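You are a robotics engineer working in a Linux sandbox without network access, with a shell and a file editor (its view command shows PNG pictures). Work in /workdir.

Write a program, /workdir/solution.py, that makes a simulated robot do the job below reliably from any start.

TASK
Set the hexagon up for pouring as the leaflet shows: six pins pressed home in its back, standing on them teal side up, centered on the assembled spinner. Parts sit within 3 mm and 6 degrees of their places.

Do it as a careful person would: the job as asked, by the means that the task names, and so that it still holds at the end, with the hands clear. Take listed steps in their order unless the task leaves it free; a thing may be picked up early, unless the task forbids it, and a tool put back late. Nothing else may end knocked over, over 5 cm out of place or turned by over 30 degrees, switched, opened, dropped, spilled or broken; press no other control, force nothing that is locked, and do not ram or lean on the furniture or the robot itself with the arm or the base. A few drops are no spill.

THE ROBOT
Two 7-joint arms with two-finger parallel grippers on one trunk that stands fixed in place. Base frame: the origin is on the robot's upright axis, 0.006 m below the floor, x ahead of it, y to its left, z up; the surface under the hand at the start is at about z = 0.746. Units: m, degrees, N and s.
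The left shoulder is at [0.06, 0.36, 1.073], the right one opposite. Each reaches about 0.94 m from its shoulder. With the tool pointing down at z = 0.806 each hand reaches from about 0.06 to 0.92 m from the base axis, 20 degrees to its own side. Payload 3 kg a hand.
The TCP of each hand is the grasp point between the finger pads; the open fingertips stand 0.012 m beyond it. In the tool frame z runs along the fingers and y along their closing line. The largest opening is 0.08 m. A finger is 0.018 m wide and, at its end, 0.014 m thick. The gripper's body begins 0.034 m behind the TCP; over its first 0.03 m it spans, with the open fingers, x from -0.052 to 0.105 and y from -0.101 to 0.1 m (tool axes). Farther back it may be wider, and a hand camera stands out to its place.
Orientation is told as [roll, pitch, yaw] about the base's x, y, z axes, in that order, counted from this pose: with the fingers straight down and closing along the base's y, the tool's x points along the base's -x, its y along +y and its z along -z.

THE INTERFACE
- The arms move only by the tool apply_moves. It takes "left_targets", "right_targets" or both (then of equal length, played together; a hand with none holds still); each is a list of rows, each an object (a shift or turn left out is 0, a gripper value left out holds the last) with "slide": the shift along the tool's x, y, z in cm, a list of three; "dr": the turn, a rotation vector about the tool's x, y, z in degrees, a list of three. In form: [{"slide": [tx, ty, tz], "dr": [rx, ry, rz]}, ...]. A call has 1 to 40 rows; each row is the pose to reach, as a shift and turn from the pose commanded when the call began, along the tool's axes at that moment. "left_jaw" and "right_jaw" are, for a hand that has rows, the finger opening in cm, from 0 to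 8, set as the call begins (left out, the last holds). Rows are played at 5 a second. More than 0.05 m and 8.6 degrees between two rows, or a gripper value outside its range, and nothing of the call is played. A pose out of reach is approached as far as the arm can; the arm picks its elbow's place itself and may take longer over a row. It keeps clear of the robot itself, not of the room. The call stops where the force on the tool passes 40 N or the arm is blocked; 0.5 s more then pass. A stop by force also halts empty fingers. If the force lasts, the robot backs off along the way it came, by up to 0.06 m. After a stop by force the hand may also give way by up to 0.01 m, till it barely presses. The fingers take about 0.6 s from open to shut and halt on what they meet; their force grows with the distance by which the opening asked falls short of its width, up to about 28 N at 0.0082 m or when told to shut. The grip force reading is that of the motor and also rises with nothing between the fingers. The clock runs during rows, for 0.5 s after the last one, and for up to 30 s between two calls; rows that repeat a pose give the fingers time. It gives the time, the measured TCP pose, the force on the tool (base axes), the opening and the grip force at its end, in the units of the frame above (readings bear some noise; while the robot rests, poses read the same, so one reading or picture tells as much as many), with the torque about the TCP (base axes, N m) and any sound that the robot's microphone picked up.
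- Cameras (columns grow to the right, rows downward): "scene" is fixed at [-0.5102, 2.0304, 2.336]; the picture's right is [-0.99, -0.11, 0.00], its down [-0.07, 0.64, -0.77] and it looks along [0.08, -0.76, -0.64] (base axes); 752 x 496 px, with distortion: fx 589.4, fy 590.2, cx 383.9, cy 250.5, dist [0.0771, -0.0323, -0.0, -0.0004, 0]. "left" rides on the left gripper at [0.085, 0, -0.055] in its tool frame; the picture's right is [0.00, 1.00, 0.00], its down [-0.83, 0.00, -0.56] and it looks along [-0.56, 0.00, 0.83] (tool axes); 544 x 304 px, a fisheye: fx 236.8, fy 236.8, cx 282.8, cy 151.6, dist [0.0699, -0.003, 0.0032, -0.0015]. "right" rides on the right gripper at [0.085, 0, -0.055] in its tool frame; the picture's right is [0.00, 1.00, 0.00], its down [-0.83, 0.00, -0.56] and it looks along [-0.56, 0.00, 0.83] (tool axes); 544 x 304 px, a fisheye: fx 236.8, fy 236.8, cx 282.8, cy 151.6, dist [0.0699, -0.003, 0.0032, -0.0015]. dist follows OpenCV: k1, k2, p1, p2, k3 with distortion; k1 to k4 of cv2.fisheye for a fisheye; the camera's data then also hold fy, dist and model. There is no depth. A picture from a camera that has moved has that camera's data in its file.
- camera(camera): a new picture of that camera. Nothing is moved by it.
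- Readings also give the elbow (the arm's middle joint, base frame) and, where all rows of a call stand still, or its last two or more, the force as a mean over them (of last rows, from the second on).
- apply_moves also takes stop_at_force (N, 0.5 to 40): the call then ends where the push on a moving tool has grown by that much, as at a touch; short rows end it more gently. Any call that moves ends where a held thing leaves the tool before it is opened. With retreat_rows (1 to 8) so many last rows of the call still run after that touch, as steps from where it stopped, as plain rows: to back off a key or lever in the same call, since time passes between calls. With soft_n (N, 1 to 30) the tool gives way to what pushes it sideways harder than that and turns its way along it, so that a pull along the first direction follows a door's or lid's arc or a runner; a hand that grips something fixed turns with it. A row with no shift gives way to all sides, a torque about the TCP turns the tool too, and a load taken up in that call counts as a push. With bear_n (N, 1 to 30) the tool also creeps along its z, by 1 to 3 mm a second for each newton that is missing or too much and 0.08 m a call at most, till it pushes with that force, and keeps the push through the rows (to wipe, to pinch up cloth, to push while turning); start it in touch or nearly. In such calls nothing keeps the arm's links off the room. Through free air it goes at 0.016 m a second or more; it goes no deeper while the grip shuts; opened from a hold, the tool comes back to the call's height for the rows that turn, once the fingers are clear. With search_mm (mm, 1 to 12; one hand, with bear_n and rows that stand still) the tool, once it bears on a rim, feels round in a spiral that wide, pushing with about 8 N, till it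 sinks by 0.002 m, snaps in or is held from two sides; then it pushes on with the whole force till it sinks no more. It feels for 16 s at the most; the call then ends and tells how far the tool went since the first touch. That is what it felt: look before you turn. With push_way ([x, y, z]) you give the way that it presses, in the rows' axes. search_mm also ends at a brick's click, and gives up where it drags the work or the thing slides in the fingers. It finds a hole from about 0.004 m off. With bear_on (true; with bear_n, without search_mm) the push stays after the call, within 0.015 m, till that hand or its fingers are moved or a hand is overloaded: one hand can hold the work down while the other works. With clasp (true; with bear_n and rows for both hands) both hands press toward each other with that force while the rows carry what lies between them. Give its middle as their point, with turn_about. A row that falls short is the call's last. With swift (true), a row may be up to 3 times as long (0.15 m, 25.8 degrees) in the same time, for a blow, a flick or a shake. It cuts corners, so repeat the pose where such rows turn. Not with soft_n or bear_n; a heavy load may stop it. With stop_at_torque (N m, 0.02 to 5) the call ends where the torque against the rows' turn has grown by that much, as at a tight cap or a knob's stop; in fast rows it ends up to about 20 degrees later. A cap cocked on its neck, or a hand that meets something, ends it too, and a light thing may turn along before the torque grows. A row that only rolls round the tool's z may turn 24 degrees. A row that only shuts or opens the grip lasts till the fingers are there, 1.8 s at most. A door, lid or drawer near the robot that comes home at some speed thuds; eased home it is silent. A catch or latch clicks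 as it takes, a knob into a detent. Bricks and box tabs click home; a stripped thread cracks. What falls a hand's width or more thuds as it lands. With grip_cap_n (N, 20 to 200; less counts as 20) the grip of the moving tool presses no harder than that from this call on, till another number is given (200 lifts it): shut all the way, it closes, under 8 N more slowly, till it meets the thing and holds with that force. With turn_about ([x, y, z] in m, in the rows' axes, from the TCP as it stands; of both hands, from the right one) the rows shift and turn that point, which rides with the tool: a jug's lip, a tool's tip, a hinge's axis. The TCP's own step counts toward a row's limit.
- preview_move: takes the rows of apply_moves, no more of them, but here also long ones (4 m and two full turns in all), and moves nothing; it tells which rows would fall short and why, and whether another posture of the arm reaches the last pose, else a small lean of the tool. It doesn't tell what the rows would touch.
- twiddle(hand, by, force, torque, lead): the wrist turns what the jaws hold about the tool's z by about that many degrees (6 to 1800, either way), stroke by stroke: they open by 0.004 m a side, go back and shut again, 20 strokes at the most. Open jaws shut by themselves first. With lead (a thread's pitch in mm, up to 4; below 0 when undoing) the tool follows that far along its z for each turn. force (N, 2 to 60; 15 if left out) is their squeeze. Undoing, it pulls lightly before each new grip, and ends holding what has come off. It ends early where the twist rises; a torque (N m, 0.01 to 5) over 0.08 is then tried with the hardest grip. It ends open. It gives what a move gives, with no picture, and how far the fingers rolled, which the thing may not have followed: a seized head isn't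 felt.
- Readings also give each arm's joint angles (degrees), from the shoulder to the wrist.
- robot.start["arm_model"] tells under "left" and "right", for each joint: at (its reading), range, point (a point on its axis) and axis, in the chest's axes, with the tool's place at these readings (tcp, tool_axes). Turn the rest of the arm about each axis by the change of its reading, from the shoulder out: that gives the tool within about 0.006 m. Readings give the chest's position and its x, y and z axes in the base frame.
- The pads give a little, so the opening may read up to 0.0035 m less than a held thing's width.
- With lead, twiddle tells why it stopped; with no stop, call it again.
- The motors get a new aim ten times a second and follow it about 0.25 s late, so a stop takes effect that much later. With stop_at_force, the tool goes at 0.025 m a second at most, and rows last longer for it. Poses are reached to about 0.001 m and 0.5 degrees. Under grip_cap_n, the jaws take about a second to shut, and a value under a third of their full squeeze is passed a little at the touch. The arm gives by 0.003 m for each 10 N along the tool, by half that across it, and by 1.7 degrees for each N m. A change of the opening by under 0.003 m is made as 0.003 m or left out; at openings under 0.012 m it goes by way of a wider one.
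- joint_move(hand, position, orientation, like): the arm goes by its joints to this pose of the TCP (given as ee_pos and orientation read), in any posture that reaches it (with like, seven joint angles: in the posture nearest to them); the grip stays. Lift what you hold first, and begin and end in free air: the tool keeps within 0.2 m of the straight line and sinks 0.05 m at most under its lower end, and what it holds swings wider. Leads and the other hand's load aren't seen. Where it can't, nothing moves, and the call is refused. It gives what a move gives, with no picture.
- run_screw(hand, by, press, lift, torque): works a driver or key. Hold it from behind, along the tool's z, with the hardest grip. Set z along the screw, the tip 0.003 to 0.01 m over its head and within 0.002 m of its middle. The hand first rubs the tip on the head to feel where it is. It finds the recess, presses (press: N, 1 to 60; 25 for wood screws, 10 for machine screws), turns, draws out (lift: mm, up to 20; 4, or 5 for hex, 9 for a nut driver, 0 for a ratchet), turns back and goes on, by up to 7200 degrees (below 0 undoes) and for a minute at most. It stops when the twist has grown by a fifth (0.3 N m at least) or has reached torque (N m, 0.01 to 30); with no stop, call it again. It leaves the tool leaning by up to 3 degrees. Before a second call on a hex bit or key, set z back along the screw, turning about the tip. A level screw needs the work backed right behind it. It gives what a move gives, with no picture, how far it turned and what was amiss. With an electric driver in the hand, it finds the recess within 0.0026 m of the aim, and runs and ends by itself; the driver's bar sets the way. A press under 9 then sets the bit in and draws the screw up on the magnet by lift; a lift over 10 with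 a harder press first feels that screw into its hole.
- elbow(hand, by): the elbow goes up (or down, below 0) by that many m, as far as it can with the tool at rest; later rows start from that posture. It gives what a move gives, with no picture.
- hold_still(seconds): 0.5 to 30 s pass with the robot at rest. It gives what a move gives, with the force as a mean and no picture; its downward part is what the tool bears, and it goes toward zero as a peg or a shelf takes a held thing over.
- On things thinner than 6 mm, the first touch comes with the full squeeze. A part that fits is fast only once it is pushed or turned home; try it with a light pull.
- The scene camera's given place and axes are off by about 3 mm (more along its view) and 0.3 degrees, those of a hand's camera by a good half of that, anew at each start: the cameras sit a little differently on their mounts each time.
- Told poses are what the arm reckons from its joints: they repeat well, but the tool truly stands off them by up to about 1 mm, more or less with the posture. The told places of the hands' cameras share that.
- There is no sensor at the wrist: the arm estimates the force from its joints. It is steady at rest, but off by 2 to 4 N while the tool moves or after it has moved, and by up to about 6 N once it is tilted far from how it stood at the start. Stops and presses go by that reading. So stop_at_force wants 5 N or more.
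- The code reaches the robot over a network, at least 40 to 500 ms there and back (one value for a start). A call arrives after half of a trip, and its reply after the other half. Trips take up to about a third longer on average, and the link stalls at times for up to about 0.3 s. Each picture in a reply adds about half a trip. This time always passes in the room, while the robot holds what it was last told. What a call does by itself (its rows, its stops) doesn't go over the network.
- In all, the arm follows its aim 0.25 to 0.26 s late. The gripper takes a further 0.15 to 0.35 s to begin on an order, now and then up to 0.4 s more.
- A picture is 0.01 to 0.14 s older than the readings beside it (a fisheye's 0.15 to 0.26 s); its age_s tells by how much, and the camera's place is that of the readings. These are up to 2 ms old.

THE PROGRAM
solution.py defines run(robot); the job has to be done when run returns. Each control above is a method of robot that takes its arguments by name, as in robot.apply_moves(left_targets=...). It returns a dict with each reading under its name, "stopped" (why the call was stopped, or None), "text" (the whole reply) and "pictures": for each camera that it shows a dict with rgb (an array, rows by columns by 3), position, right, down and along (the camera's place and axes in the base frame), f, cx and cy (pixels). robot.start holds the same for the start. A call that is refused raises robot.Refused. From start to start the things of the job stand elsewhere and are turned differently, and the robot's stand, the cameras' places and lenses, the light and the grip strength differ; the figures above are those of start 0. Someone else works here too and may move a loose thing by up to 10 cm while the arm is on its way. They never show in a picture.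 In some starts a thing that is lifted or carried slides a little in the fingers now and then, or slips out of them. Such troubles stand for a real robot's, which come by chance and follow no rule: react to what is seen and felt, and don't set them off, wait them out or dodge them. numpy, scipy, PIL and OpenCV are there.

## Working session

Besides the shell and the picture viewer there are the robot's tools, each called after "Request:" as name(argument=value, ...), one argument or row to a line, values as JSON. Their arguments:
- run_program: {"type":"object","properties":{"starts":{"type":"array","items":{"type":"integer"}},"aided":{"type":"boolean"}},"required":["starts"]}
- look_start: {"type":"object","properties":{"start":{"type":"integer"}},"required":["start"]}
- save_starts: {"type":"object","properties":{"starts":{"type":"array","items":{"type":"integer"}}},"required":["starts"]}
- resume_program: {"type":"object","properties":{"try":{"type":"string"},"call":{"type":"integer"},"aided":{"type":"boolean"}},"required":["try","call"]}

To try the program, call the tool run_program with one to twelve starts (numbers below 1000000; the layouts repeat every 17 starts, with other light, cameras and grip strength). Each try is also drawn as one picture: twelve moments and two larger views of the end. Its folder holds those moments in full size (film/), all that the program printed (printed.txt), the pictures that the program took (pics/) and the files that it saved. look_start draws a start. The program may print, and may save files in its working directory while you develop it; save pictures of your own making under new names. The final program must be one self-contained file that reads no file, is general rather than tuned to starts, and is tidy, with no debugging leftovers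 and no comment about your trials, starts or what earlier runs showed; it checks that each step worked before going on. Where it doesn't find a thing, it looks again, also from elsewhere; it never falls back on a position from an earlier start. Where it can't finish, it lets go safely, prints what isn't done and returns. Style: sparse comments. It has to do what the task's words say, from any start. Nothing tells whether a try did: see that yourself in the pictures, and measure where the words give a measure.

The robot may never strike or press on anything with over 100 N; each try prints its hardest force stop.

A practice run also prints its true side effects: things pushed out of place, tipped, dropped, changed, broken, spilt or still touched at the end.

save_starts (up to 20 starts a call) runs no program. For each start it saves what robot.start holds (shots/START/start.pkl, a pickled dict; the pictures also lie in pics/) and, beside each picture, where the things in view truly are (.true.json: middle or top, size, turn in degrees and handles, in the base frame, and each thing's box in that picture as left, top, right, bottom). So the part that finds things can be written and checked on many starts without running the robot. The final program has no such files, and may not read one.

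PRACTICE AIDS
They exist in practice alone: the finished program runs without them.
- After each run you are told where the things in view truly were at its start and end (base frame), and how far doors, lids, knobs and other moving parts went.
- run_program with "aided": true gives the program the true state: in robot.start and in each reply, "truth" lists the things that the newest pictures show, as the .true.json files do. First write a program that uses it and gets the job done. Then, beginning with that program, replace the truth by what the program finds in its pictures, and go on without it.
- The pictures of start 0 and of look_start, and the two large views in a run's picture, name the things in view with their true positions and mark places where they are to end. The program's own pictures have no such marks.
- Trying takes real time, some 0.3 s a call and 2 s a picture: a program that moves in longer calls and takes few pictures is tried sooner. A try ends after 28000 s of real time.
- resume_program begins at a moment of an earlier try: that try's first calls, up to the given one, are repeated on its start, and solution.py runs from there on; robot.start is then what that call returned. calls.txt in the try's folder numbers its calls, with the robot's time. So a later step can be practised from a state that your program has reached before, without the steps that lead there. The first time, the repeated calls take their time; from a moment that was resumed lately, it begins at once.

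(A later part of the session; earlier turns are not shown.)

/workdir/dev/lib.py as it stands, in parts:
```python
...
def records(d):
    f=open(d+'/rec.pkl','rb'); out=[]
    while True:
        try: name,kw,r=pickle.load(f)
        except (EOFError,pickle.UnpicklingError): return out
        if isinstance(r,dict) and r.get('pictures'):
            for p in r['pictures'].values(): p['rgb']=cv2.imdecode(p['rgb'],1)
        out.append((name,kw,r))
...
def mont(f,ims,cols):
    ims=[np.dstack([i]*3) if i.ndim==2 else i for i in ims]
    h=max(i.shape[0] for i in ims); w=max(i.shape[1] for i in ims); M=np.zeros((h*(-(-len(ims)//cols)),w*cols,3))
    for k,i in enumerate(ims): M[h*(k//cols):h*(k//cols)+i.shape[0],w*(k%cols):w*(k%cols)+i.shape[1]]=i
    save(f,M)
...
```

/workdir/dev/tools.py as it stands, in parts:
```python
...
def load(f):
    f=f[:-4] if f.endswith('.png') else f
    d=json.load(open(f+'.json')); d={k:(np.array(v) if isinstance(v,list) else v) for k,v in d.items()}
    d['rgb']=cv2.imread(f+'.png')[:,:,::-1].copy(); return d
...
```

View /workdir/runs/017_start0/film.png

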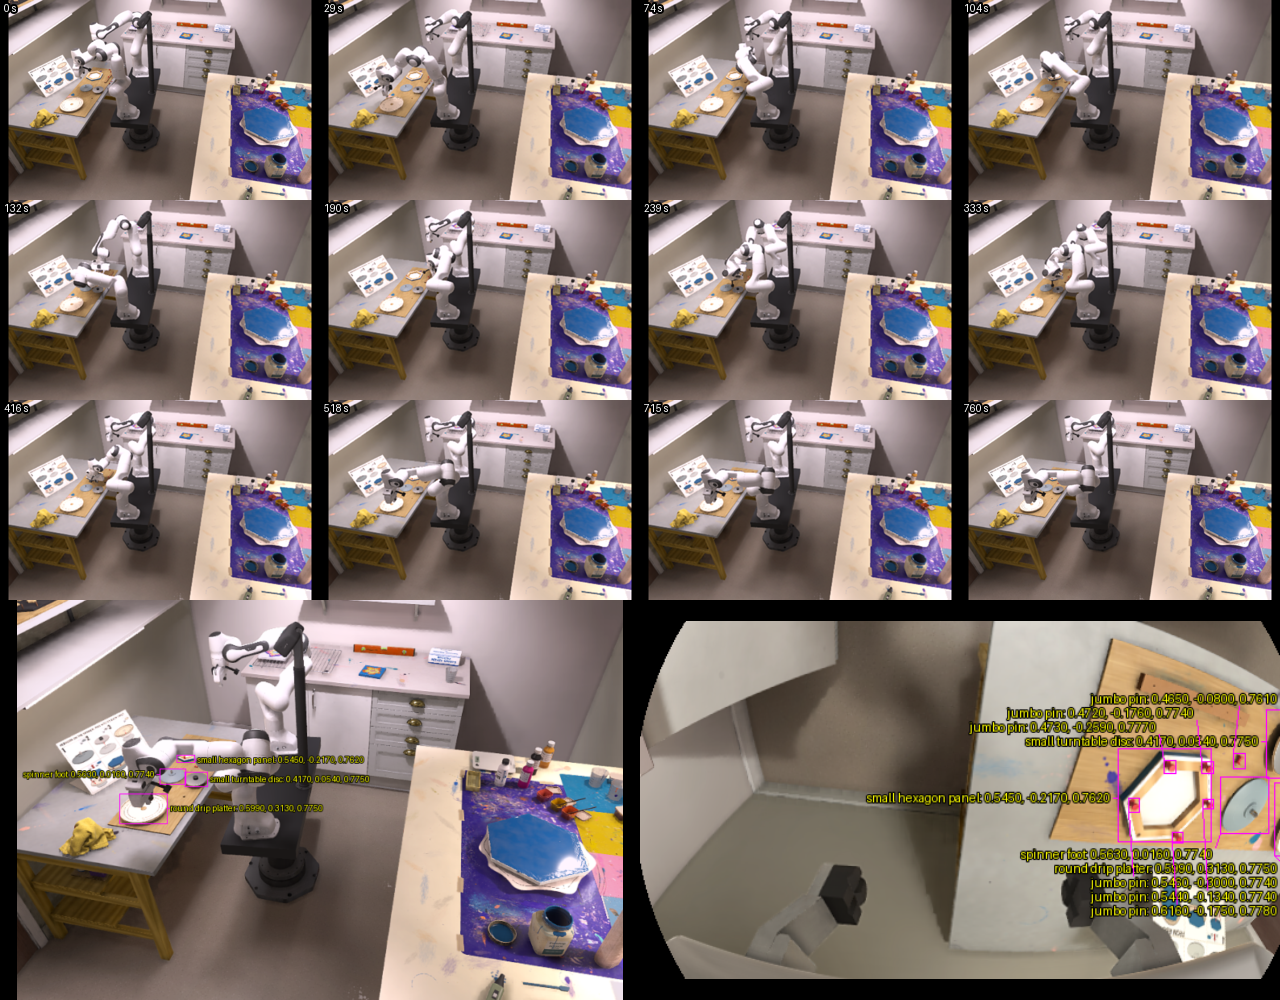

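```bash
cd /workdir && cat runs/017_start0/printed.txt | head -40; ls runs/017_start0/pics | wc -l; ls shots | head -40; cat start0/pics/000_right.true.json 2>/dev/null | head -c 3000; ls start0/pics; cat dev/ex6.py dev/ex7.py
```

```text
160
0
1
10
11
12
13
14
15
16
2
3
4
5
6
7
8
9
000_left.json
000_left.png
000_right.json
000_right.png
000_scene.json
000_scene.png


def run(robot):
    robot=Recorder(robot); g=Rig(robot)
    Z=0.745
    def both(l,r):
        P={'left':g.line('left',*l),'right':g.line('right',*r)}; P={h:p+p[-1:] for h,p in P.items()}
        g.play(P); say(g,'left','s'); say(g,'right','s')
    T={}
    pins=[]
    def note():
        for t in robot.truth:
            if 'centre' not in t: continue
            if t['name']=='jumbo pin':
                if all(norm(vec(*t['centre'])-p)>0.008 for p in pins): pins.append(vec(*t['centre']))
            else: T[t['name'].split()[-1]]=vec(*t['centre'])
    for x,y,sl in ((0.42,0.3,0),(0.66,0.3,8)):
        both(eye(vec(x,y,Z),0.42,0,sl),eye(vec(x,-y,Z),0.42,0,sl))
        for h in HANDS: g.look(h); note()
    PARK={'left':(vec(0.4,0.58,1.08),down(0)),'right':(vec(0.4,-0.58,1.08),down(0))}
    for h,name in (('left','platter'),('right','panel')):
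        g.move(other(h),*PARK[other(h)])
        c=T[name]; az=bearing(c-SHOULDER[h])
        for yaw,d,sl in ((80,0.21,30),(0,0.26,10),(-80,0.21,30),(-160,0.22,30)):
            g.move(h,*eye(c-0.025*heading(az+yaw*SIDE[h]),d,az+yaw*SIDE[h],sl-6),rest=2); say(g,h,'cal'); g.look(h)
    h='right'
    for c in sorted(pins,key=lambda c:c[1]):
        if h=='right' and apart(c,SHOULDER['left'])<0.62:
            g.move(h,*PARK[h]); h='left'
        az=bearing(c-SHOULDER[h])
        for yaw,d,sl in ((70,0.13,24),(-20,0.13,24)):
            g.move(h,*eye(c,d,az-yaw*SIDE[h],sl),rest=2); say(g,h,'pin'); g.look(h)

PARK={'left':(vec(0.4,0.5,1.05),down(0)),'right':(vec(0.4,-0.55,1.05),down(0))}
def inhand(g,h,pin,tag):
    p,R=g.pose(h); print('   ',tag,'mid',np.round((pin.at(12)-p)@R*1000,1),'n',np.round(pin.n@R,3),'miss',round(pin.miss,3))
def tr(g,h,near):
    t=g.robot.tr('pin',near,False); p,R=g.pose(h)
    if t: print('    truth mid in',h,np.round((vec(*t['centre'])-p)@R*1000,1),'tilt',t['tilt'],t['foot_top_z'])
def settle(g,h,p,R,**k):
    g.move(h,p,R,**k); q,Q=g.pose(h)
    if norm(p-q)>0.0003: g.shift(h,p-q)
def brief(g,h,tag):
    print(tag,np.round((g.pose(h)[0]-g.aim[h][0])*1000,1),g.force(h),g.opening(h),'SNAP' if 'snap' in g.reply['text'] else '',g.reply['stopped'] or '')
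def run(robot):
    try: go(robot)
    except Exception:
        import traceback; print(traceback.format_exc())
def go(robot):
    robot=Recorder(robot); g=Rig(robot); S=26 if robot.tr('foot')['centre'][0]>0.6 else 33; m=MOUNTS[S]; g.mount={h:vec(*m[h]) for h in HANDS}; X=vec(*m['hex']); k=X[4]; board=X[2]-THICK*MM*k
    g.move('right',*PARK['right'])
    jobs={26:[((0.568,0.017),16,(0,0)),((0.69,-0.044),16,(2,0)),((0.553,-0.232),16,(0,3.2))],33:[((0.495,0.099),13,(1.5,0)),((0.482,-0.083),13,(0,2.5)),((0.551,-0.189),16,(3.2,0))]}[S]
    a0=26.5
    for i,(xy,depth,off) in enumerate(jobs):
        print('=== pin',i,depth,off)
        c=vec(*xy,board+0.007); V=[]
        for dy in (0.04,-0.04):
            p,R=eye(c,0.13,0,12); g.move('left',p+[0,dy,0],R,rest=2,jaw=0.05); V.append(g.look('left'))
        pin=find_pin(V,c,k)
        n=unit(at_height(pin.n,0)); R=axes(-UP,n); p=at_height(pin.at(16)+n*0.0105,board+0.0135)
        if abs(wrist_turn('left',p,R))>158: print('yaw'); continue
        g.move('left',p+[0,0,0.04],R,jaw=0.012)
        settle(g,'left',p+[0,0,0.018],R)
        g.shift('left',vec(0,0,-0.018),step=0.006,stop_at_force=8)
        if g.reply['stopped']: g.shift('left',vec(0,0,0.1)); continue
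        g.grip('left',0)
        g.shift('left',vec(0,0,0.1))
        RA=rpy(0,-45,-90); pA=vec(0.5,-0.03,0.93); g.move('left',pA,RA)
        RB=rpy(0,-45,90); c=pA+RA@vec(-0.0105-8*MM*k,0,0.0065); V=[]
        g.move('right',c-RB[:,2]*0.12,RB,jaw=0.06)
        for d in (vec(0.0,0.035,-0.04),vec(0.0,-0.035,-0.04)):
            g.move('right',c+RB@d,RB,rest=2); V.append(g.look('right'))
        pin=Pin(c,RB[:,2],k)
        for it in range(2): pin=refine_pin([Patch(v,pin.c) for v in V],pin,[3*MM]*3+[0.1]*2)
        inhand(g,'left',pin,'seen by right, in left'); tr(g,'left',c)
        pB=pin.at(depth)-RB[:,2]*0.012
        settle(g,'right',pB-RB[:,2]*0.022,RB,jaw=0.024)
        g.shift('right',RB[:,2]*0.022,step=0.006); brief(g,'right','at'); inhand(g,'right',pin,'before')
        g.grip('right',0); brief(g,'right','grip')
        g.grip('left',0.012); g.move('left',pA-RA[:,2]*0.08+RB[:,2]*0.02); g.move('left',vec(0.45,0.25,1.03),down(0))
        hole=X[:3]+83.4*MM*k*heading(X[3]+60*(i+2)); R=down(20); p=hole+UP*((HEAD+NEEDLE-depth)*k+12+2)*MM+R@vec(*off,0)*MM
        g.move('right',p+[0,0,0.06],R); v=g.look('right'); tr(g,'right',hole)
        q,Q=g.pose('right'); held=refine_pin([Patch(v,q+Q@vec(0,0,(20-depth)*MM))],Pin(q+Q@vec(0,0,(20-depth)*MM),Q[:,2],k),[1*MM]*3+[0.2]*2); inhand(g,'right',held,'mono')
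        settle(g,'right',p+[0,0,0.002],R); g.look('right')
        for j in range(8):
            g.shift('right',vec(0,0,-0.0025 if j else -0.005),step=0.002); brief(g,'right','tip %.1f'%((g.pose('right')[0][2]-X[2])*1000-12-(24-depth)*k))
            if 'snap' in g.reply['text'] or g.force('right')[2]>26: break
        g.look('right'); tr(g,'right',hole); robot.tr('panel')
        g.grip('right',0.03); g.shift('right',vec(0,0,0.05)); g.look('right'); robot.tr('pin',hole); print('hole',hole)
        g.move('right',vec(0.5,-0.4,1.0),down(0))
```

```bash
cd /workdir && cat dev/ex5.py; for d in runs/008_start0 runs/008_start1 runs/008_start7; do echo == $d; head -c 2500 $d/printed.txt; done; ls runs | head -20
```

```text
def run(robot):
    b=Bot(robot); D=rpy(0,0,0)
    b.look('left','start'); b.look('right','start')
    b.move('left',[0.45,0.5,1.05],D)
    b.move('right',[0.55,-0.2,1.05],D); b.look('right','survey'); c=np.array(b.tr('panel')['centre'])
    for yaw,pit,d,h in [(0,0,0.03,0.1),(0,25,-0.02,0.16),(-70,0,0.02,0.12),(70,0,0.02,0.12),(130,10,0.0,0.14),(180,0,0.03,0.1),(180,20,-0.02,0.18),(90,-10,0.06,0.1)]:
        R=rpy(0,pit,yaw); x=rpy(0,0,yaw)[:,0]
        b.move('right',c+x*d+[0,0,h],R,hold=2); b.look('right','hex')
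    b.move('right',[0.45,-0.3,1.0],D)
    b.move('right',[0.4,-0.55,1.05],D)
    b.move('left',[0.55,0.35,1.05],D); b.look('left','survey'); c=np.array(b.tr('platter')['centre'])
    for yaw,pit,d,h in [(0,0,0.03,0.12),(0,25,-0.02,0.18),(70,0,0.02,0.14),(-70,0,0.02,0.14),(-130,10,0.0,0.14),(-180,0,0.02,0.13),(-180,20,-0.02,0.18),(-90,-10,0.05,0.12)]:
        R=rpy(0,pit,yaw); x=rpy(0,0,yaw)[:,0]
        b.move('left',c+x*d+[0,0,h],R,hold=2); b.look('left','plat')
    t=b.tr('platter'); c=np.array(t['centre']); r=t['size'][0]/2-0.002; top=t['foot_top_z'][1]
    R=rpy(0,0,90-90); g=c+[0,r,0]
    b.move('left',[g[0],g[1],top+0.05],R,jaw=0.02)
    b.move('left',[g[0],g[1],top-0.0075+0.012],R,step=0.01); b.look('left','rim'); b.tr('platter')
    b.grip('left',0); b.look('left','rim'); b.tr('platter')
    b.rel('left',[0,0,0.04],step=0.01)
    for k in range(5):
        b.look('left','held'); b.tr('platter'); b.last=robot.hold_still(seconds=6); b.log('left','still')
    b.rel('left',[0,0,-0.04],step=0.01); b.grip('left',0.02); b.rel('left',[0,0,0.05]); b.look('left'); b.tr('platter')
    print('\n'*1500)
== runs/008_start0
mv l [0.45, 0.5006, 1.0501] [0.0, 0.0, 0.0] e [0.  0.6 0.1] 0.0 F [0.2, -1.3, -1.4] op 0.08 q [0, -23, -18, 144, -8, 57, -12] 3.1 
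mv r [0.55, -0.2, 1.0497] [0.0, 0.0, 0.1] e [ 0.   0.  -0.3] 0.1 F [0.9, -1.5, -0.8] op 0.08 q [6, -4, 11, 126, 1, 57, 17] 4.9 
   TRUTH panel [0.549, -0.219, 0.762] -150.0 0 [0.754, 0.771]
mv r [0.5186, -0.2194, 0.8618] [0.0, 0.0, 0.1] e [-0.4 -0.4 -0.2] 0.1 F [-0.4, -2.6, -1.3] op 0.08 q [6, 10, 10, 141, -4, 28, 20] 7.1 
mv r [0.5691, -0.2198, 0.922] [0.1, 25.1, 0.0] e [ 0.1 -0.8  0. ] 0.1 F [1.9, -0.3, -1.1] op 0.08 q [3, 21, 11, 110, 2, 72, 13] 9.0 
mv r [0.5426, -0.2005, 0.8819] [-0.2, -0.1, -69.8] e [ 0.4 -0.3 -0.1] 0.3 F [1.6, -1.0, 1.2] op 0.08 q [15, 11, 2, 135, -1, 33, 89] 12.2 
mv r [0.5422, -0.2379, 0.8818] [-0.2, 0.0, 70.0] e [ 0.  -0.1 -0.2] 0.2 F [0.4, -1.0, -1.5] op 0.08 q [-3, 10, 16, 138, -5, 32, -51] 17.0 
mv r [0.5489, -0.2191, 0.9018] [0.2, 10.0, 130.0] e [-0.1 -0.1 -0.2] 0.2 F [1.4, -0.7, -0.3] op 0.08 q [-3, 8, 20, 137, -23, 32, -94] 19.8 
mv r [0.579, -0.2189, 0.8623] [0.1, 0.1, 180.0] e [-0.   0.1  0.3] 0.1 F [0.4, -1.5, 1.7] op 0.08 q [-14, 20, 28, 129, -17, 33, -152] 22.4 
mv r [0.5287, -0.2194, 0.9418] [-0.1, 19.9, 179.9] e [-0.3 -0.4 -0.2] 0.2 F [0.3, -0.8, 1.0] op 0.08 q [-14, -3, 30, 150, -16, 13, -148] 24.2 
mv r [0.5488, -0.2793, 0.8622] [-0.1, -9.8, 90.1] e [-0.2 -0.3  0.2] 0.2 F [2.6, -0.1, 1.1] op 0.08 q [-17, 13, 25, 139, 8, 27, -91] 27.8 
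mv r [0.4496, -0.2998, 0.9998] [-0.1, -0.2, 0.0] e [-0.4  0.2 -0.2] 0.2 F [1.7, -0.3, 0.4] op 0.08 q [-20, -24, 30, 152, 15, 50, -3] 31.2 
mv r [0.3994, -0.5501, 1.0498] [-0.1, -0.1, 0.1] e [-0.6 -0.1 -0.2] 0.2 F [0.2, -0.8, -0.1] op 0.08 q [-35, -26, 5, 149, 3, 57, -31] 33.5 
mv l [0.5495, 0.3495, 1.0502] [0.1, 0.1, 0.0] e [-0.5 -0.5  0.2] 0.1 F [0.1, 0.6, -1.5] op 0.08 q [9, -8, -7, 131, -1, 57, 2] 35.4 
   TRUTH platter [0.599, 0.313, 0.775] -97.0 0 [0.77, 0.781]
mv l [0.5688, 0.313, 0.895] [0.0, 0.0, 0.0] e [-0.2  0.   0. ] 0.0 F [1.5, -0.7, -1.0] op 0.08 q [10, 10, -5, 135, 1, 34, 4] 37.5 
mv l [0.6187, 0.3131, 0.9557] [-0.2, 25.1, -0.2] e [-0.3  0.1  0.7] 0.2 F [0.9, 0.5, -0.7] op 0.08 q [8, 24, -5, 100, 3, 80, 2] 39.5 
mv l [0.5921, 0.294, 0.9152] [0.1, 0.1, 70.1] e [-0.1 -0.2  0.2] 0.2 F [0.0, 0.3, -1.7] op 0.08 q [19, 11, -12, 129, 3, 39, 74] 42.7 
mv l [0.5922, 0.3318, 0.9155] [-0.1, 0.3, -70.1] e [0.  0.  0.5] 0.3 F [1.2, -0.2, -0.6] op 0.08 q [2, 10, 0, 130, 0, 39, -66] 47.5 
mv l [0.5989, 0.3131, 0.9149] [0.0, 9.8, -130.0] e [-0.1  0.1 -0.1] 0== runs/008_start1
mv l [0.4505, 0.5002, 1.0501] [0.0, 0.0, 0.2] e [0.5 0.2 0.1] 0.2 F [-2.0, -1.1, -1.8] op 0.0799 q [-9, -22, -10, 144, -4, 57, -16] 2.5 
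mv r [0.55, -0.2001, 1.0509] [0.0, 0.0, 0.0] e [ 0.  -0.1  0.9] 0.0 F [-1.1, -0.9, -0.4] op 0.0799 q [12, -4, 5, 126, 0, 57, 17] 3.7 
   TRUTH panel [0.735, -0.141, 0.746] -8.0 0 [0.738, 0.754]
mv r [0.7046, -0.1408, 0.8463] [0.0, 0.0, 0.1] e [-0.4  0.2  0.3] 0.1 F [-0.3, -0.4, 1.5] op 0.0799 q [14, 39, 4, 96, -4, 45, 21] 6.2 
mv r [0.7491, -0.1417, 0.9004] [-0.1, 22.6, 0.0] e [-5.9 -0.7 -5.6] 2.4 F [-1.6, 1.2, -2.1] op 0.0799 q [14, 72, 6, 24, 0, 104, 17] 8.2 
mv r [0.7239, -0.1226, 0.8596] [2.3, -0.7, -70.1] e [-4.3 -0.4 -6.4] 2.4 F [0.6, 0.9, 0.8] op 0.0799 q [26, 41, -8, 91, 6, 45, 86] 11.4 
mv r [0.7238, -0.1604, 0.8598] [-2.1, -0.8, 69.8] e [-4.4 -0.6 -6.2] 2.3 F [-0.1, 1.5, 0.6] op 0.0799 q [2, 40, 17, 94, -16, 45, -43] 16.2 
mv r [0.73, -0.1414, 0.88] [-2.0, 11.6, 129.6] e [-5.  -0.4 -6. ] 2.5 F [-1.6, -0.2, 0.4] op 0.0799 q [1, 39, 22, 93, -33, 47, -89] 19.0 
mv r [0.7613, -0.1413, 0.8411] [0.2, 2.5, -179.9] e [-3.7 -0.3 -4.9] 2.5 F [-2.9, 0.7, 2.0] op 0.0799 q [-7, 53, 33, 80, -34, 53, -145] 21.5 
mv r [0.7081, -0.1412, 0.9192] [0.1, 22.4, 179.9] e [-6.9 -0.2 -6.8] 2.4 F [0.2, -1.6, 0.3] op 0.0799 q [-11, 31, 31, 109, -48, 28, -126] 23.3 
mv r [0.7315, -0.201, 0.8405] [-2.4, -9.8, 90.5] e [-3.5 -0.  -5.5] 2.4 F [0.0, 0.2, 0.7] op 0.0799 q [-11, 43, 26, 97, -13, 39, -72] 26.8 
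mv r [0.4402, -0.3002, 0.9816] [0.1, -2.6, 0.0] e [ -9.8  -0.2 -18.4] 2.6 F [-1.1, 0.4, 0.4] op 0.0799 q [-11, -23, 22, 156, 12, 43, 0] 30.2 
mv r [0.388, -0.5506, 1.0293] [0.1, -2.6, 0.1] e [-12.   -0.6 -20.7] 2.6 F [-0.6, 2.9, 2.8] op 0.0799 q [-28, -28, -2, 153, 0, 52, -30] 32.4 
mv l [0.5506, 0.3493, 1.0496] [0.0, 0.0, 0.1] e [ 0.6 -0.7 -0.4] 0.1 F [-0.4, 0.9, -2.7] op 0.0799 q [0, -8, 1, 131, 0, 56, 1] 34.4 
   TRUTH platter [0.591, 0.435, 0.758] -83.0 0 [0.753, 0.764]
mv l [0.5613, 0.435, 0.8779] [0.0, 0.0, 0.2] e [ 0.3  0.  -0.1] 0.2 F [0.1, 0.9, -1.2] op 0.0799 q [-5, 11, -2, 136, 1, 32, -9] 36.5 
mv l [0.6112, 0.4343, 0.938] [0.0, 25.0, -0.1] e [ 0.2 -0.7  0. ] 0.1 F [0.4, 0.5, -3.1] op 0.0799 q [-4, 24, -3, 102, -1, 78, -6] 38.5 
mv l [0.5851, 0.4156, 0.8978] [0.0, -0.1, 70.0] e [ 0.9 -0.6 -0.2] 0.1 F [0.8, -0.5, -1.4] op 0.0799 q [4, 12, -10, 131, 3, 36, 61] 41.7 
mv l [0.5843, 0.4532, 0.8979] [-0.1, 0.2, -69.9] e [ 0.1 -0.6 -0.1] 0.2 F [0.9, -3.9, -3.4] op 0.0799 q [-14, 12, 3, 130, -1, 37, -78] 46.4 
mv l [0.5908, 0.4343, 0.898== runs/008_start7
mv l [0.4498, 0.5006, 1.0506] [-0.1, -0.1, 0.0] e [-0.2  0.6  0.6] 0.1 F [1.2, 1.8, 1.0] op 0.0801 q [-9, -22, -9, 144, -4, 57, -16] 2.4 
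mv r [0.5504, -0.1995, 1.05] [0.1, -0.1, -0.1] e [0.4 0.5 0. ] 0.2 F [-0.6, -0.4, 1.7] op 0.0801 q [10, -4, 7, 126, 0, 57, 17] 3.9 
   TRUTH panel [0.678, -0.236, 0.755] -90.0 0 [0.746, 0.763]
mv r [0.6481, -0.2366, 0.8545] [0.0, 0.0, -0.2] e [ 0.1 -0.6 -0.5] 0.2 F [1.4, -0.8, -0.9] op 0.0801 q [7, 26, 4, 116, -2, 37, 13] 6.3 
mv r [0.6983, -0.2359, 0.9155] [-0.1, 25.0, 0.1] e [0.3 0.1 0.5] 0.2 F [-0.5, -2.9, 1.6] op 0.0801 q [6, 43, 5, 74, 0, 87, 10] 8.4 
mv r [0.6712, -0.2178, 0.8748] [-0.1, 0.2, -70.0] e [ 0.  -0.6 -0.2] 0.2 F [1.5, 0.5, -1.9] op 0.0801 q [20, 28, -7, 109, 5, 42, 79] 11.7 
mv r [0.6714, -0.2545, 0.8751] [-0.1, -0.2, 69.9] e [0.2 0.3 0.1] 0.2 F [0.3, 0.6, -0.8] op 0.0801 q [-5, 28, 15, 111, -11, 41, -53] 16.5 
mv r [0.6784, -0.2364, 0.8948] [0.0, 10.2, 129.8] e [ 0.4 -0.4 -0.2] 0.3 F [0.2, -1.1, -1.5] op 0.0801 q [-7, 27, 21, 111, -28, 41, -97] 19.4 
mv r [0.7084, -0.2365, 0.8551] [0.1, 0.1, 180.0] e [ 0.4 -0.5  0.1] 0.1 F [0.0, -0.5, 0.7] op 0.0801 q [-18, 40, 32, 100, -28, 47, -152] 22.0 
mv r [0.6584, -0.2364, 0.9352] [-0.3, 19.9, 179.7] e [ 0.4 -0.4  0.2] 0.4 F [0.8, -0.2, -2.2] op 0.0801 q [-22, 18, 33, 126, -34, 22, -142] 23.9 
mv r [0.6784, -0.2962, 0.855] [0.1, -9.9, 89.9] e [ 0.4 -0.2  0. ] 0.2 F [0.8, -0.5, 0.9] op 0.0801 q [-19, 32, 24, 111, -4, 38, -84] 27.6 
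mv r [0.4496, -0.3002, 0.9997] [0.1, -0.3, -0.2] e [-0.4 -0.2 -0.3] 0.4 F [3.0, -0.1, 0.2] op 0.0801 q [-13, -23, 23, 152, 11, 49, 0] 31.0 
mv r [0.3994, -0.5502, 1.0501] [-0.2, -0.1, 0.0] e [-0.6 -0.2  0.1] 0.2 F [0.7, 0.5, 0.7] op 0.0801 q [-29, -26, 0, 149, 0, 57, -29] 33.3 
mv l [0.5502, 0.3498, 1.05] [0.0, 0.0, 0.0] e [ 0.2 -0.2  0. ] 0.0 F [1.6, 1.1, -0.5] op 0.0801 q [-1, -8, 2, 131, 0, 56, 0] 35.3 
   TRUTH platter [0.593, 0.343, 0.768] -85.0 0 [0.762, 0.774]
mv l [0.5626, 0.3434, 0.8882] [0.0, 0.0, 0.0] e [-0.4  0.4  0.2] 0.0 F [2.1, 1.6, 0.9] op 0.0801 q [0, 9, 2, 136, 0, 33, 2] 37.5 
mv l [0.6127, 0.3426, 0.9477] [0.0, 25.0, -0.2] e [-0.3 -0.4 -0.3] 0.2 F [0.0, 0.4, 0.2] op 0.0801 q [0, 23, 2, 102, 0, 79, 1] 39.6 
mv l [0.5861, 0.3247, 0.9083] [0.1, 0.3, 70.1] e [-0.1  0.5  0.3] 0.3 F [4.0, 0.9, 0.9] op 0.0801 q [8, 10, -4, 131, 1, 38, 72] 42.9 
mv l [0.5862, 0.3617, 0.9083] [-0.1, 0.0, -70.0] e [ 0.  -0.1  0.3] 0.1 F [2.9, 1.3, 0.0] op 0.0801 q [-7, 10, 7, 131, -2, 37, -68] 47.7 
mv l [0.5928, 0.3429, 0.9085] [0.2, 10.0, -1002_start1
003_start0
004_start0
005_start0
006_start0
007_start0
007_start1
007_start7
008_start0
008_start1
008_start7
009_start0
010_start18
010_start20
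010_start26
010_start27
010_start29
010_start31
010_start32
010_start33
```

```bash
cd /workdir && cat > dev/lay.py <<'E'
exec(open('/workdir/dev/lib.py').read())
for s in range(17):
    T={}
    for f in glob.glob(f'/workdir/shots/{s}/**/*.true.json',recursive=True):
        J=json.load(open(f)); J=J if isinstance(J,list) else J.get('things',J)
        for t in J:
            if 'centre' in t: T[t['name'].split()[-1]]=t
    print(s,' '.join('%s %s'%(k,np.round(T[k]['centre'][:2],2)) for k in('board','foot','disc','platter','panel','leaflet') if k in T),T['board'].get('yaw'))
E
python3 dev/lay.py; python3 - <<'E'
exec(open('/workdir/dev/lib.py').read())
R=records('/workdir/runs/017_start0')
print(R[77][2]['text']); print(R[125][2]['text']); print(R[141][2]['stopped'])
E
```

```text
0 board [0.52 0.02] foot [0.56 0.02] disc [0.42 0.05] platter [0.6  0.31] panel [ 0.55 -0.22] leaflet [ 0.91 -0.02] -97.0
1 board [0.59 0.14] foot [0.53 0.11] disc [0.47 0.27] platter [0.59 0.44] panel [ 0.74 -0.14] leaflet [0.96 0.22] -83.0
2 board [ 0.6  -0.03] foot [0.68 0.05] disc [0.54 0.14] platter [0.72 0.25] panel [ 0.63 -0.28] -105.0
3 board [0.49 0.19] foot [0.54 0.21] disc [0.34 0.25] platter [0.45 0.48] panel [ 0.63 -0.01] -76.0
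4 board [0.63 0.14] foot [0.65 0.1 ] disc [0.51 0.26] platter [0.61 0.44] panel [ 0.76 -0.15] -79.0
5 board [0.53 0.14] foot [0.58 0.1 ] disc [0.38 0.2 ] platter [0.51 0.44] panel [ 0.62 -0.15] leaflet [0.89 0.24] -79.0
6 board [0.62 0.06] foot [ 0.68 -0.02] disc [0.48 0.09] platter [0.59 0.37] panel [ 0.77 -0.22] leaflet [0.94 0.17] -78.0
7 board [0.58 0.03] foot [0.62 0.04] disc [0.44 0.07] platter [0.59 0.34] panel [ 0.68 -0.24] -85.0
8 board [ 0.58 -0.11] foot [ 0.53 -0.12] disc [0.5  0.06] platter [0.67 0.18] panel [ 0.62 -0.41] -100.0
9 board [0.67 0.04] foot [0.73 0.12] disc [0.56 0.15] platter [0.74 0.32] panel [ 0.72 -0.24] -96.0
10 board [0.63 0.23] foot [0.69 0.17] disc [0.5  0.36] platter [0.6  0.52] panel [ 0.76 -0.09] leaflet [0.94 0.29] -78.0
11 board [ 0.55 -0.01] foot [ 0.54 -0.07] disc [0.44 0.13] platter [0.56 0.29] panel [ 0.61 -0.27] leaflet [ 0.88 -0.02] -84.0
12 board [ 0.64 -0.02] foot [ 0.67 -0.06] disc [0.51 0.01] platter [0.72 0.28] panel [ 0.65 -0.38] -98.0
13 board [0.63 0.19] foot [0.63 0.14] disc [0.51 0.33] platter [0.63 0.5 ] panel [ 0.73 -0.05] -84.0
14 board [0.65 0.13] foot [0.68 0.14] disc [0.52 0.07] platter [0.65 0.43] panel [ 0.79 -0.16] leaflet [0.96 0.22] -83.0
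15 board [0.51 0.16] foot [0.57 0.2 ] disc [0.4  0.29] platter [0.52 0.45] panel [ 0.57 -0.07] -84.0
16 board [0.48 0.19] foot [0.37 0.12] disc [0.34 0.3 ] platter [0.44 0.48] panel [ 0.67 -0.04] leaflet [0.84 0.3 ] -74.0
time: 163.6
left_ee_pos: [0.3995, 0.5601, 1.0507]
left_orientation: [0.1, 0.0, 0.0]
left_wrist_force: [1.2, 0.3, -2.4]
left_mean force: [1.21, 0.33, -2.44]
left_ft_torque: [0.01, 0.18, 0.14]
left_opening: 0.0125
left_gripper_force: 0.1
left_joint angles: [-145.2, 50.2, 122.4, 144.8, -42.7, 73.4, 4.4]
left_elbow: [-0.0761, 0.54, 1.3091]
right_ee_pos: [0.6224, -0.1766, 0.7844]
right_orientation: [0.0, 1.3, 3.1]
right_wrist_force: [-2.7, -0.7, 20.4]
right_mean force: [-2.87, -0.79, 20.37]
right_ft_torque: [-0.17, 0.24, 0.1]
right_opening: 0.0125
right_gripper_force: 28.2
right_joint angles: [46.9, 39.3, -28.3, 114.3, 32.1, 35.5, -6.3]
right_elbow: [0.2641, -0.2, 1.2708]
right joints allow a turn about the tool's z of: [140.0, -260.0]
chest position: [-0.0005, 0.0002, 1.0729]
chest axes: [[1.0, 0.0, 0.0004], [0.0, 1.0, -0.0001], [-0.0004, 0.0001, 1.0]]
time: 262.2
left_ee_pos: [0.3999, 0.5599, 1.0504]
left_orientation: [0.1, 0.0, 0.1]
left_wrist_force: [-1.5, 2.3, -0.5]
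left_mean force: [-1.22, 1.88, 0.1]
left_ft_torque: [-0.17, -0.03, 0.16]
left_opening: 0.0125
left_gripper_force: 0.0
left_joint angles: [-147.7, 47.4, 124.0, 145.2, -40.3, 71.3, 2.4]
left_elbow: [-0.074, 0.5249, 1.3209]
right_ee_pos: [0.5494, -0.136, 0.7809]
right_orientation: [-0.1, 0.2, 69.7]
right_wrist_force: [-0.5, -2.0, 1.7]
right_mean force: [-3.1, -6.03, 16.26]
right_ft_torque: [0.0, 0.1, 0.01]
right_opening: 0.0125
right_gripper_force: 27.8
right_joint angles: [149.2, -47.7, -127.6, 123.2, -61.9, 41.9, -5.1]
right_elbow: [0.3231, -0.4409, 1.2479]
right joints allow a turn about the tool's z of: [130.0, -210.0]
chest position: [-0.0001, 0.0001, 1.0729]
chest axes: [[1.0, 0.0, 0.0], [0.0, 1.0, 0.0], [0.0, 0.0, 1.0]]
heard: snap
stops so far: 1, the hardest at 51 N
stopped in row 14 (right hand): the force on the tool passed its limit at 51 N (the readings are from after the stop); the commanded pose is now the measured one
stopped in row 7 (left hand): the force on the tool changed by as much as was asked; the commanded pose now lies on the row's line, as far along as the tool got
```

```bash
cd /workdir && tail -n +1 runs/008_start0/printed.txt | grep -v '^$' | tail -32 | cut -c1-170; grep -v '^$' runs/008_start7/printed.txt | tail -24 | cut -c1-170; ls runs/008_start0/pics | tail -30
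```

```text
mv r [0.3994, -0.5501, 1.0498] [-0.1, -0.1, 0.1] e [-0.6 -0.1 -0.2] 0.2 F [0.2, -0.8, -0.1] op 0.08 q [-35, -26, 5, 149, 3, 57, -31] 33.5 
mv l [0.5495, 0.3495, 1.0502] [0.1, 0.1, 0.0] e [-0.5 -0.5  0.2] 0.1 F [0.1, 0.6, -1.5] op 0.08 q [9, -8, -7, 131, -1, 57, 2] 35.4 
   TRUTH platter [0.599, 0.313, 0.775] -97.0 0 [0.77, 0.781]
mv l [0.5688, 0.313, 0.895] [0.0, 0.0, 0.0] e [-0.2  0.   0. ] 0.0 F [1.5, -0.7, -1.0] op 0.08 q [10, 10, -5, 135, 1, 34, 4] 37.5 
mv l [0.6187, 0.3131, 0.9557] [-0.2, 25.1, -0.2] e [-0.3  0.1  0.7] 0.2 F [0.9, 0.5, -0.7] op 0.08 q [8, 24, -5, 100, 3, 80, 2] 39.5 
mv l [0.5921, 0.294, 0.9152] [0.1, 0.1, 70.1] e [-0.1 -0.2  0.2] 0.2 F [0.0, 0.3, -1.7] op 0.08 q [19, 11, -12, 129, 3, 39, 74] 42.7 
mv l [0.5922, 0.3318, 0.9155] [-0.1, 0.3, -70.1] e [0.  0.  0.5] 0.3 F [1.2, -0.2, -0.6] op 0.08 q [2, 10, 0, 130, 0, 39, -66] 47.5 
mv l [0.5989, 0.3131, 0.9149] [0.0, 9.8, -130.0] e [-0.1  0.1 -0.1] 0.2 F [0.2, 1.5, 0.1] op 0.08 q [1, 10, 5, 132, -16, 32, -110] 50.4 
mv l [0.6189, 0.3133, 0.9056] [-0.1, 0.2, 179.9] e [-0.1  0.3  0.6] 0.2 F [-0.5, -2.5, 1.0] op 0.08 q [-6, 15, 11, 124, -4, 39, -171] 53.0 
mv l [0.578, 0.3125, 0.9551] [0.0, 19.9, 180.0] e [-1.  -0.5  0.1] 0.1 F [0.6, -2.0, -0.5] op 0.08 q [-6, 0, 11, 145, -6, 14, -169] 54.8 
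mv l [0.5982, 0.3634, 0.8948] [-0.2, -10.0, -90.0] e [-0.8  0.4 -0.2] 0.2 F [1.3, -0.2, -0.4] op 0.08 q [-8, 14, 6, 128, 13, 38, -103] 58.4 
   TRUTH platter [0.599, 0.313, 0.775] -97.0 0 [0.77, 0.781]
mv l [0.5985, 0.4223, 0.8317] [0.0, -0.1, 0.2] e [-0.5  0.3  0.7] 0.2 F [0.1, -0.9, -2.0] op 0.0203 q [7, 22, -13, 128, 10, 29, -13] 61.7 
mv l [0.5986, 0.4222, 0.7858] [0.0, -0.1, 0.1] e [-0.4  0.2  0.3] 0.1 F [0.1, -0.5, -0.9] op 0.0203 q [6, 29, -12, 127, 14, 24, -16] 63.5 
   TRUTH platter [0.599, 0.313, 0.775] -97.0 0 [0.77, 0.781]
mv l [0.5985, 0.4223, 0.7858] [0.0, -0.1, 0.1] e [-0.5  0.3  0.3] 0.1 F [0.2, -0.5, -1.0] op 0.0023 q [6, 29, -12, 127, 14, 24, -16] 65.7 
   TRUTH platter [0.599, 0.314, 0.775] -97.0 0 [0.77, 0.781]
mv l [0.5985, 0.422, 0.8257] [0.2, -0.1, 0.1] e [-0.5  0.   0.2] 0.2 F [0.3, 0.5, -4.7] op 0.0023 q [8, 23, -14, 128, 11, 28, -14] 67.7 
   TRUTH platter [0.598, 0.314, 0.809] -97.0 3 [0.795, 0.822]
still l [0.5985, 0.4221, 0.8257] [0.2, -0.1, 0.1] e [-0.5  0.1  0.2] 0.2 F [0.5, 0.3, -4.7] op 0.0023 q [8, 23, -14, 128, 11, 28, -14] 74.5 
   TRUTH platter [0.599, 0.314, 0.808] -97.0 4 [0.794, 0.822]
still l [0.5985, 0.4221, 0.8257] [0.2, -0.1, 0.1] e [-0.5  0.1  0.2] 0.2 F [0.5, 0.2, -4.7] op 0.0023 q [8, 23, -14, 128, 11, 28, -14] 81.3 
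   TRUTH platter [0.599, 0.314, 0.808] -97.0 4 [0.794, 0.822]
still l [0.5985, 0.4221, 0.8257] [0.2, -0.1, 0.1] e [-0.5  0.1  0.2] 0.2 F [0.5, 0.4, -4.8] op 0.0023 q [8, 23, -14, 128, 11, 28, -14] 88.0 
   TRUTH platter [0.599, 0.314, 0.808] -97.0 4 [0.793, 0.822]
still l [0.5985, 0.4221, 0.8257] [0.2, -0.1, 0.1] e [-0.5  0.1  0.2] 0.2 F [0.2, 0.3, -4.7] op 0.0023 q [8, 23, -14, 128, 11, 28, -14] 94.8 
   TRUTH platter [0.599, 0.314, 0.808] -97.0 4 [0.793, 0.822]
still l [0.5985, 0.4221, 0.8257] [0.2, -0.1, 0.1] e [-0.5  0.1  0.2] 0.2 F [0.4, 0.4, -4.5] op 0.0023 q [8, 23, -14, 128, 11, 28, -14] 101.5 
mv l [0.5986, 0.4223, 0.7862] [-0.1, -0.1, 0.1] e [-0.4  0.3  0.7] 0.2 F [0.1, -0.3, -3.2] op 0.0023 q [6, 29, -11, 127, 14, 24, -16] 103.3 
mv l [0.5986, 0.4223, 0.7862] [-0.1, -0.1, 0.1] e [-0.4  0.3  0.7] 0.2 F [0.2, -0.6, -2.3] op 0.0203 q [6, 29, -11, 127, 14, 24, -16] 105.3 
mv l [0.5986, 0.4216, 0.8362] [-0.1, -0.1, 0.1] e [-0.4 -0.4  0.7] 0.2 F [0.8, 0.0, -2.1] op 0.0203 q [8, 22, -14, 128, 11, 29, -14] 106.6 
   TRUTH platter [0.599, 0.314, 0.775] -97.0 0 [0.77, 0.781]
mv l [0.6133, 0.3433, 0.8985] [0.1, 0.0, -179.9] e [0.3 0.3 0.5] 0.1 F [1.0, 0.4, 1.5] op 0.0801 q [-18, 16, 20, 126, -8, 38, -172] 53.3 
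mv l [0.5729, 0.3429, 0.948] [-0.1, 19.8, -179.9] e [-0.1 -0.1  0. ] 0.3 F [0.6, 1.8, 1.5] op 0.0801 q [-20, 0, 22, 147, -2, 13, -175] 55.1 
mv l [0.5929, 0.3928, 0.8882] [0.0, -10.0, -89.9] e [-0.1 -0.2  0.2] 0.1 F [1.1, -0.1, 0.0] op 0.0801 q [-20, 14, 15, 129, 10, 37, -104] 58.8 
   TRUTH platter [0.593, 0.343, 0.768] -85.0 0 [0.762, 0.774]
mv l [0.5927, 0.4558, 0.8236] [-0.1, -0.1, 0.3] e [-0.3  0.3 -0.4] 0.3 F [1.9, 1.8, 0.4] op 0.0204 q [-2, 23, -7, 128, 6, 28, -14] 62.2 
mv l [0.5928, 0.4557, 0.7788] [-0.1, -0.1, 0.2] e [-0.2  0.2  0.3] 0.2 F [2.8, 0.4, 1.1] op 0.0204 q [-3, 29, -5, 127, 7, 23, -15] 64.1 
   TRUTH platter [0.593, 0.343, 0.768] -85.0 0 [0.762, 0.774]
mv l [0.5919, 0.4555, 0.7787] [-0.1, 0.0, -0.4] e [-1.1  0.   0.2] 0.4 F [-0.6, 0.3, 1.6] op 0.0025 q [-3, 29, -5, 127, 7, 23, -15] 66.4 
   TRUTH platter [0.595, 0.343, 0.768] -84.0 0 [0.762, 0.775]
mv l [0.5932, 0.4557, 0.8184] [0.3, 0.0, 0.2] e [ 0.2  0.2 -0.1] 0.4 F [2.5, 1.4, -1.1] op 0.0031 q [-2, 24, -7, 128, 5, 27, -13] 68.4 
   TRUTH platter [0.6, 0.345, 0.792] -82.0 8 [0.767, 0.817]
still l [0.5932, 0.4557, 0.8184] [0.3, 0.0, 0.2] e [ 0.2  0.2 -0.1] 0.4 F [2.4, 1.0, -1.0] op 0.0031 q [-2, 24, -7, 128, 5, 27, -13] 75.3 
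   TRUTH platter [0.6, 0.345, 0.792] -82.0 8 [0.767, 0.817]
still l [0.5932, 0.4557, 0.8184] [0.3, 0.0, 0.2] e [ 0.2  0.2 -0.1] 0.4 F [2.4, 1.1, -0.9] op 0.0031 q [-2, 24, -7, 128, 5, 27, -13] 82.1 
   TRUTH platter [0.6, 0.345, 0.792] -82.0 8 [0.767, 0.817]
still l [0.5932, 0.4557, 0.8184] [0.3, 0.0, 0.2] e [ 0.2  0.2 -0.1] 0.4 F [2.3, 0.9, -1.1] op 0.0031 q [-2, 24, -7, 128, 5, 27, -13] 89.0 
   TRUTH platter [0.6, 0.345, 0.792] -82.0 8 [0.766, 0.817]
still l [0.5932, 0.4557, 0.8184] [0.3, 0.0, 0.2] e [ 0.2  0.2 -0.1] 0.4 F [2.3, 1.2, -1.0] op 0.0031 q [-2, 24, -7, 128, 5, 27, -13] 95.8 
   TRUTH platter [0.6, 0.345, 0.792] -82.0 8 [0.766, 0.817]
still l [0.5932, 0.4557, 0.8184] [0.3, 0.0, 0.2] e [ 0.2  0.2 -0.1] 0.4 F [2.1, 1.0, -1.2] op 0.0031 q [-2, 24, -7, 128, 5, 27, -13] 102.7 
mv l [0.5933, 0.4559, 0.7798] [-0.5, -0.1, 0.2] e [0.3 0.4 1.3] 0.5 F [1.1, 2.0, 4.1] op 0.0025 q [-4, 29, -5, 127, 7, 23, -15] 104.5 
mv l [0.5931, 0.4557, 0.7801] [-0.6, 0.0, 0.2] e [0.1 0.2 1.6] 0.6 F [0.3, 2.6, 1.4] op 0.0204 q [-4, 29, -5, 127, 7, 23, -15] 107.0 
mv l [0.5937, 0.4553, 0.8286] [0.0, 0.2, 0.2] e [ 0.7 -0.2  0.1] 0.3 F [1.4, 1.6, 0.6] op 0.0204 q [-2, 22, -7, 128, 5, 29, -13] 108.3 
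   TRUTH platter [0.6, 0.344, 0.773] -82.0 7 [0.753, 0.793]
035_left.json
035_left.png
037_left.json
037_left.png
040_left.json
040_left.png
042_left.json
042_left.png
045_left.json
045_left.png
047_left.json
047_left.png
050_left.json
050_left.png
054_left.json
054_left.png
056_left.json
056_left.png
058_left.json
058_left.png
061_left.json
061_left.png
064_left.json
064_left.png
067_left.json
067_left.png
070_left.json
070_left.png
076_left.json
076_left.png
```

```bash
cd /workdir && python3 - <<'E'
exec(open('/workdir/dev/lib.py').read())
fs=['008_start0/pics/035_left','008_start0/pics/054_left','008_start0/pics/056_left','008_start0/pics/061_left','008_start7/pics/061_left','008_start7/pics/076_left']
ims=[]
for f in fs:
    im=cv2.imread('/workdir/runs/'+f+'.png')
    if im is None: print('no',f); continue
    ims.append(cv2.resize(im[:,:,::-1],None,fx=1.5,fy=1.5,interpolation=cv2.INTER_CUBIC))
mont('m.png',ims,2)
E
grep -n -i "disc" dev/ex*.py | head; cat dev/ex4.py
```

```text
no 008_start7/pics/076_left
dev/ex3.py:21:    # disc
dev/ex3.py:22:    look(b,'left'); b.move('left',[0.42,0.08,0.9],D); look(b,'left'); t=tr(b,'disc'); f=tr(b,'foot'); c=t['centre']; fc=f['centre']
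dev/ex3.py:23:    b.move('left',[c[0],c[1],0.83],D,jaw=0.05); look(b,'left'); t=tr(b,'disc'); c=t['centre']
dev/ex3.py:27:    rel(b,'left',[0,0,0.06],n=5,hold=4); look(b,'left'); tr(b,'disc')
dev/ex3.py:28:    b.move('left',[fc[0],fc[1],0.85],D); look(b,'left'); tr(b,'disc')
dev/ex3.py:30:    rel(b,'left',[0,0,-0.03],n=10,stop_at_force=6); look(b,'left'); tr(b,'disc')
dev/ex3.py:31:    rel(b,'left',[0,0,-0.002],n=1,hold=2); look(b,'left'); tr(b,'disc')
dev/ex3.py:33:    rel(b,'left',[0,0,0.08],n=4); look(b,'left'); tr(b,'disc'); tr(b,'foot')
def run(robot):
    b=Bot(robot); D=rpy(0,0,0)
    b.move('right',[0.5,-0.5,1.05],D)
    c=np.array([0.341,-0.234,0.761]); hd=25.4; n=np.array([np.cos(np.radians(hd)),np.sin(np.radians(hd)),0])
    g=c+n*(0.01975-0.012); R=rpy(0,0,hd-180)
    b.move('left',[0.45,-0.1,0.92],rpy(0,0,-80),jaw=0.026)
    b.move('left',[g[0],g[1],0.81],R); b.look('left')
    b.move('left',[g[0],g[1],0.78],R); b.look('left')
    b.move('left',[g[0],g[1],0.762],R,step=0.003,stop_at_force=5)
    b.rel('left',[0,0,0.0015]); b.look('left')
    b.grip('left',0); b.look('left')
    b.rel('left',[0,0,0.05],step=0.02); b.look('left'); b.tr('pin',b.pose('left')[0])
    H=np.array([0.5,-0.03,0.93]); RA=rpy(0,-45,-90); RB=rpy(0,-45,90)
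    b.rel('left',[0,0,0.1])
    b.move('left',H,RA); b.look('left'); b.tr('pin',H)
    T=H+RA@np.array([-0.02225,0,0.0065])
    b.move('right',T-RB[:,2]*0.1,RB,jaw=0.03); b.look('right')
    b.move('right',T-RB[:,2]*0.03,RB); b.look('right')
    b.move('right',T-RB[:,2]*0.015,RB); b.look('right')
    b.move('right',T,RB,step=0.003,stop_at_force=6); b.look('right'); b.look('left'); b.tr('pin',H)
    b.grip('right',0); b.log('left','  '); b.look('right'); b.tr('pin',H)
    b.grip('left',0.03); b.log('right','  '); b.look('right'); b.tr('pin',H)
    b.move('right',T-RB[:,2]*0.05,RB); b.look('right'); b.tr('pin',H)
    # show it to the left camera
    b.move('right',[0.5,-0.1,0.95],D); b.look('right'); b.tr('pin',b.pose('right')[0])
    RC=rpy(0,-50,-90)
    b.move('left',np.array([0.5,0.05,0.935])-RC@CAM_P,RC,jaw=0.08); b.look('left')
    b.move('left',np.array([0.5,0.0,0.90])-rpy(0,-20,-90)@CAM_P+[0,0.1,0],rpy(0,-20,-90)); b.look('left')[ WARN:0@0.292] global loadsave.cpp:275 findDecoder imread_('/workdir/runs/008_start7/pics/076_left.png'): can't open/read file: check file path/integrity
```

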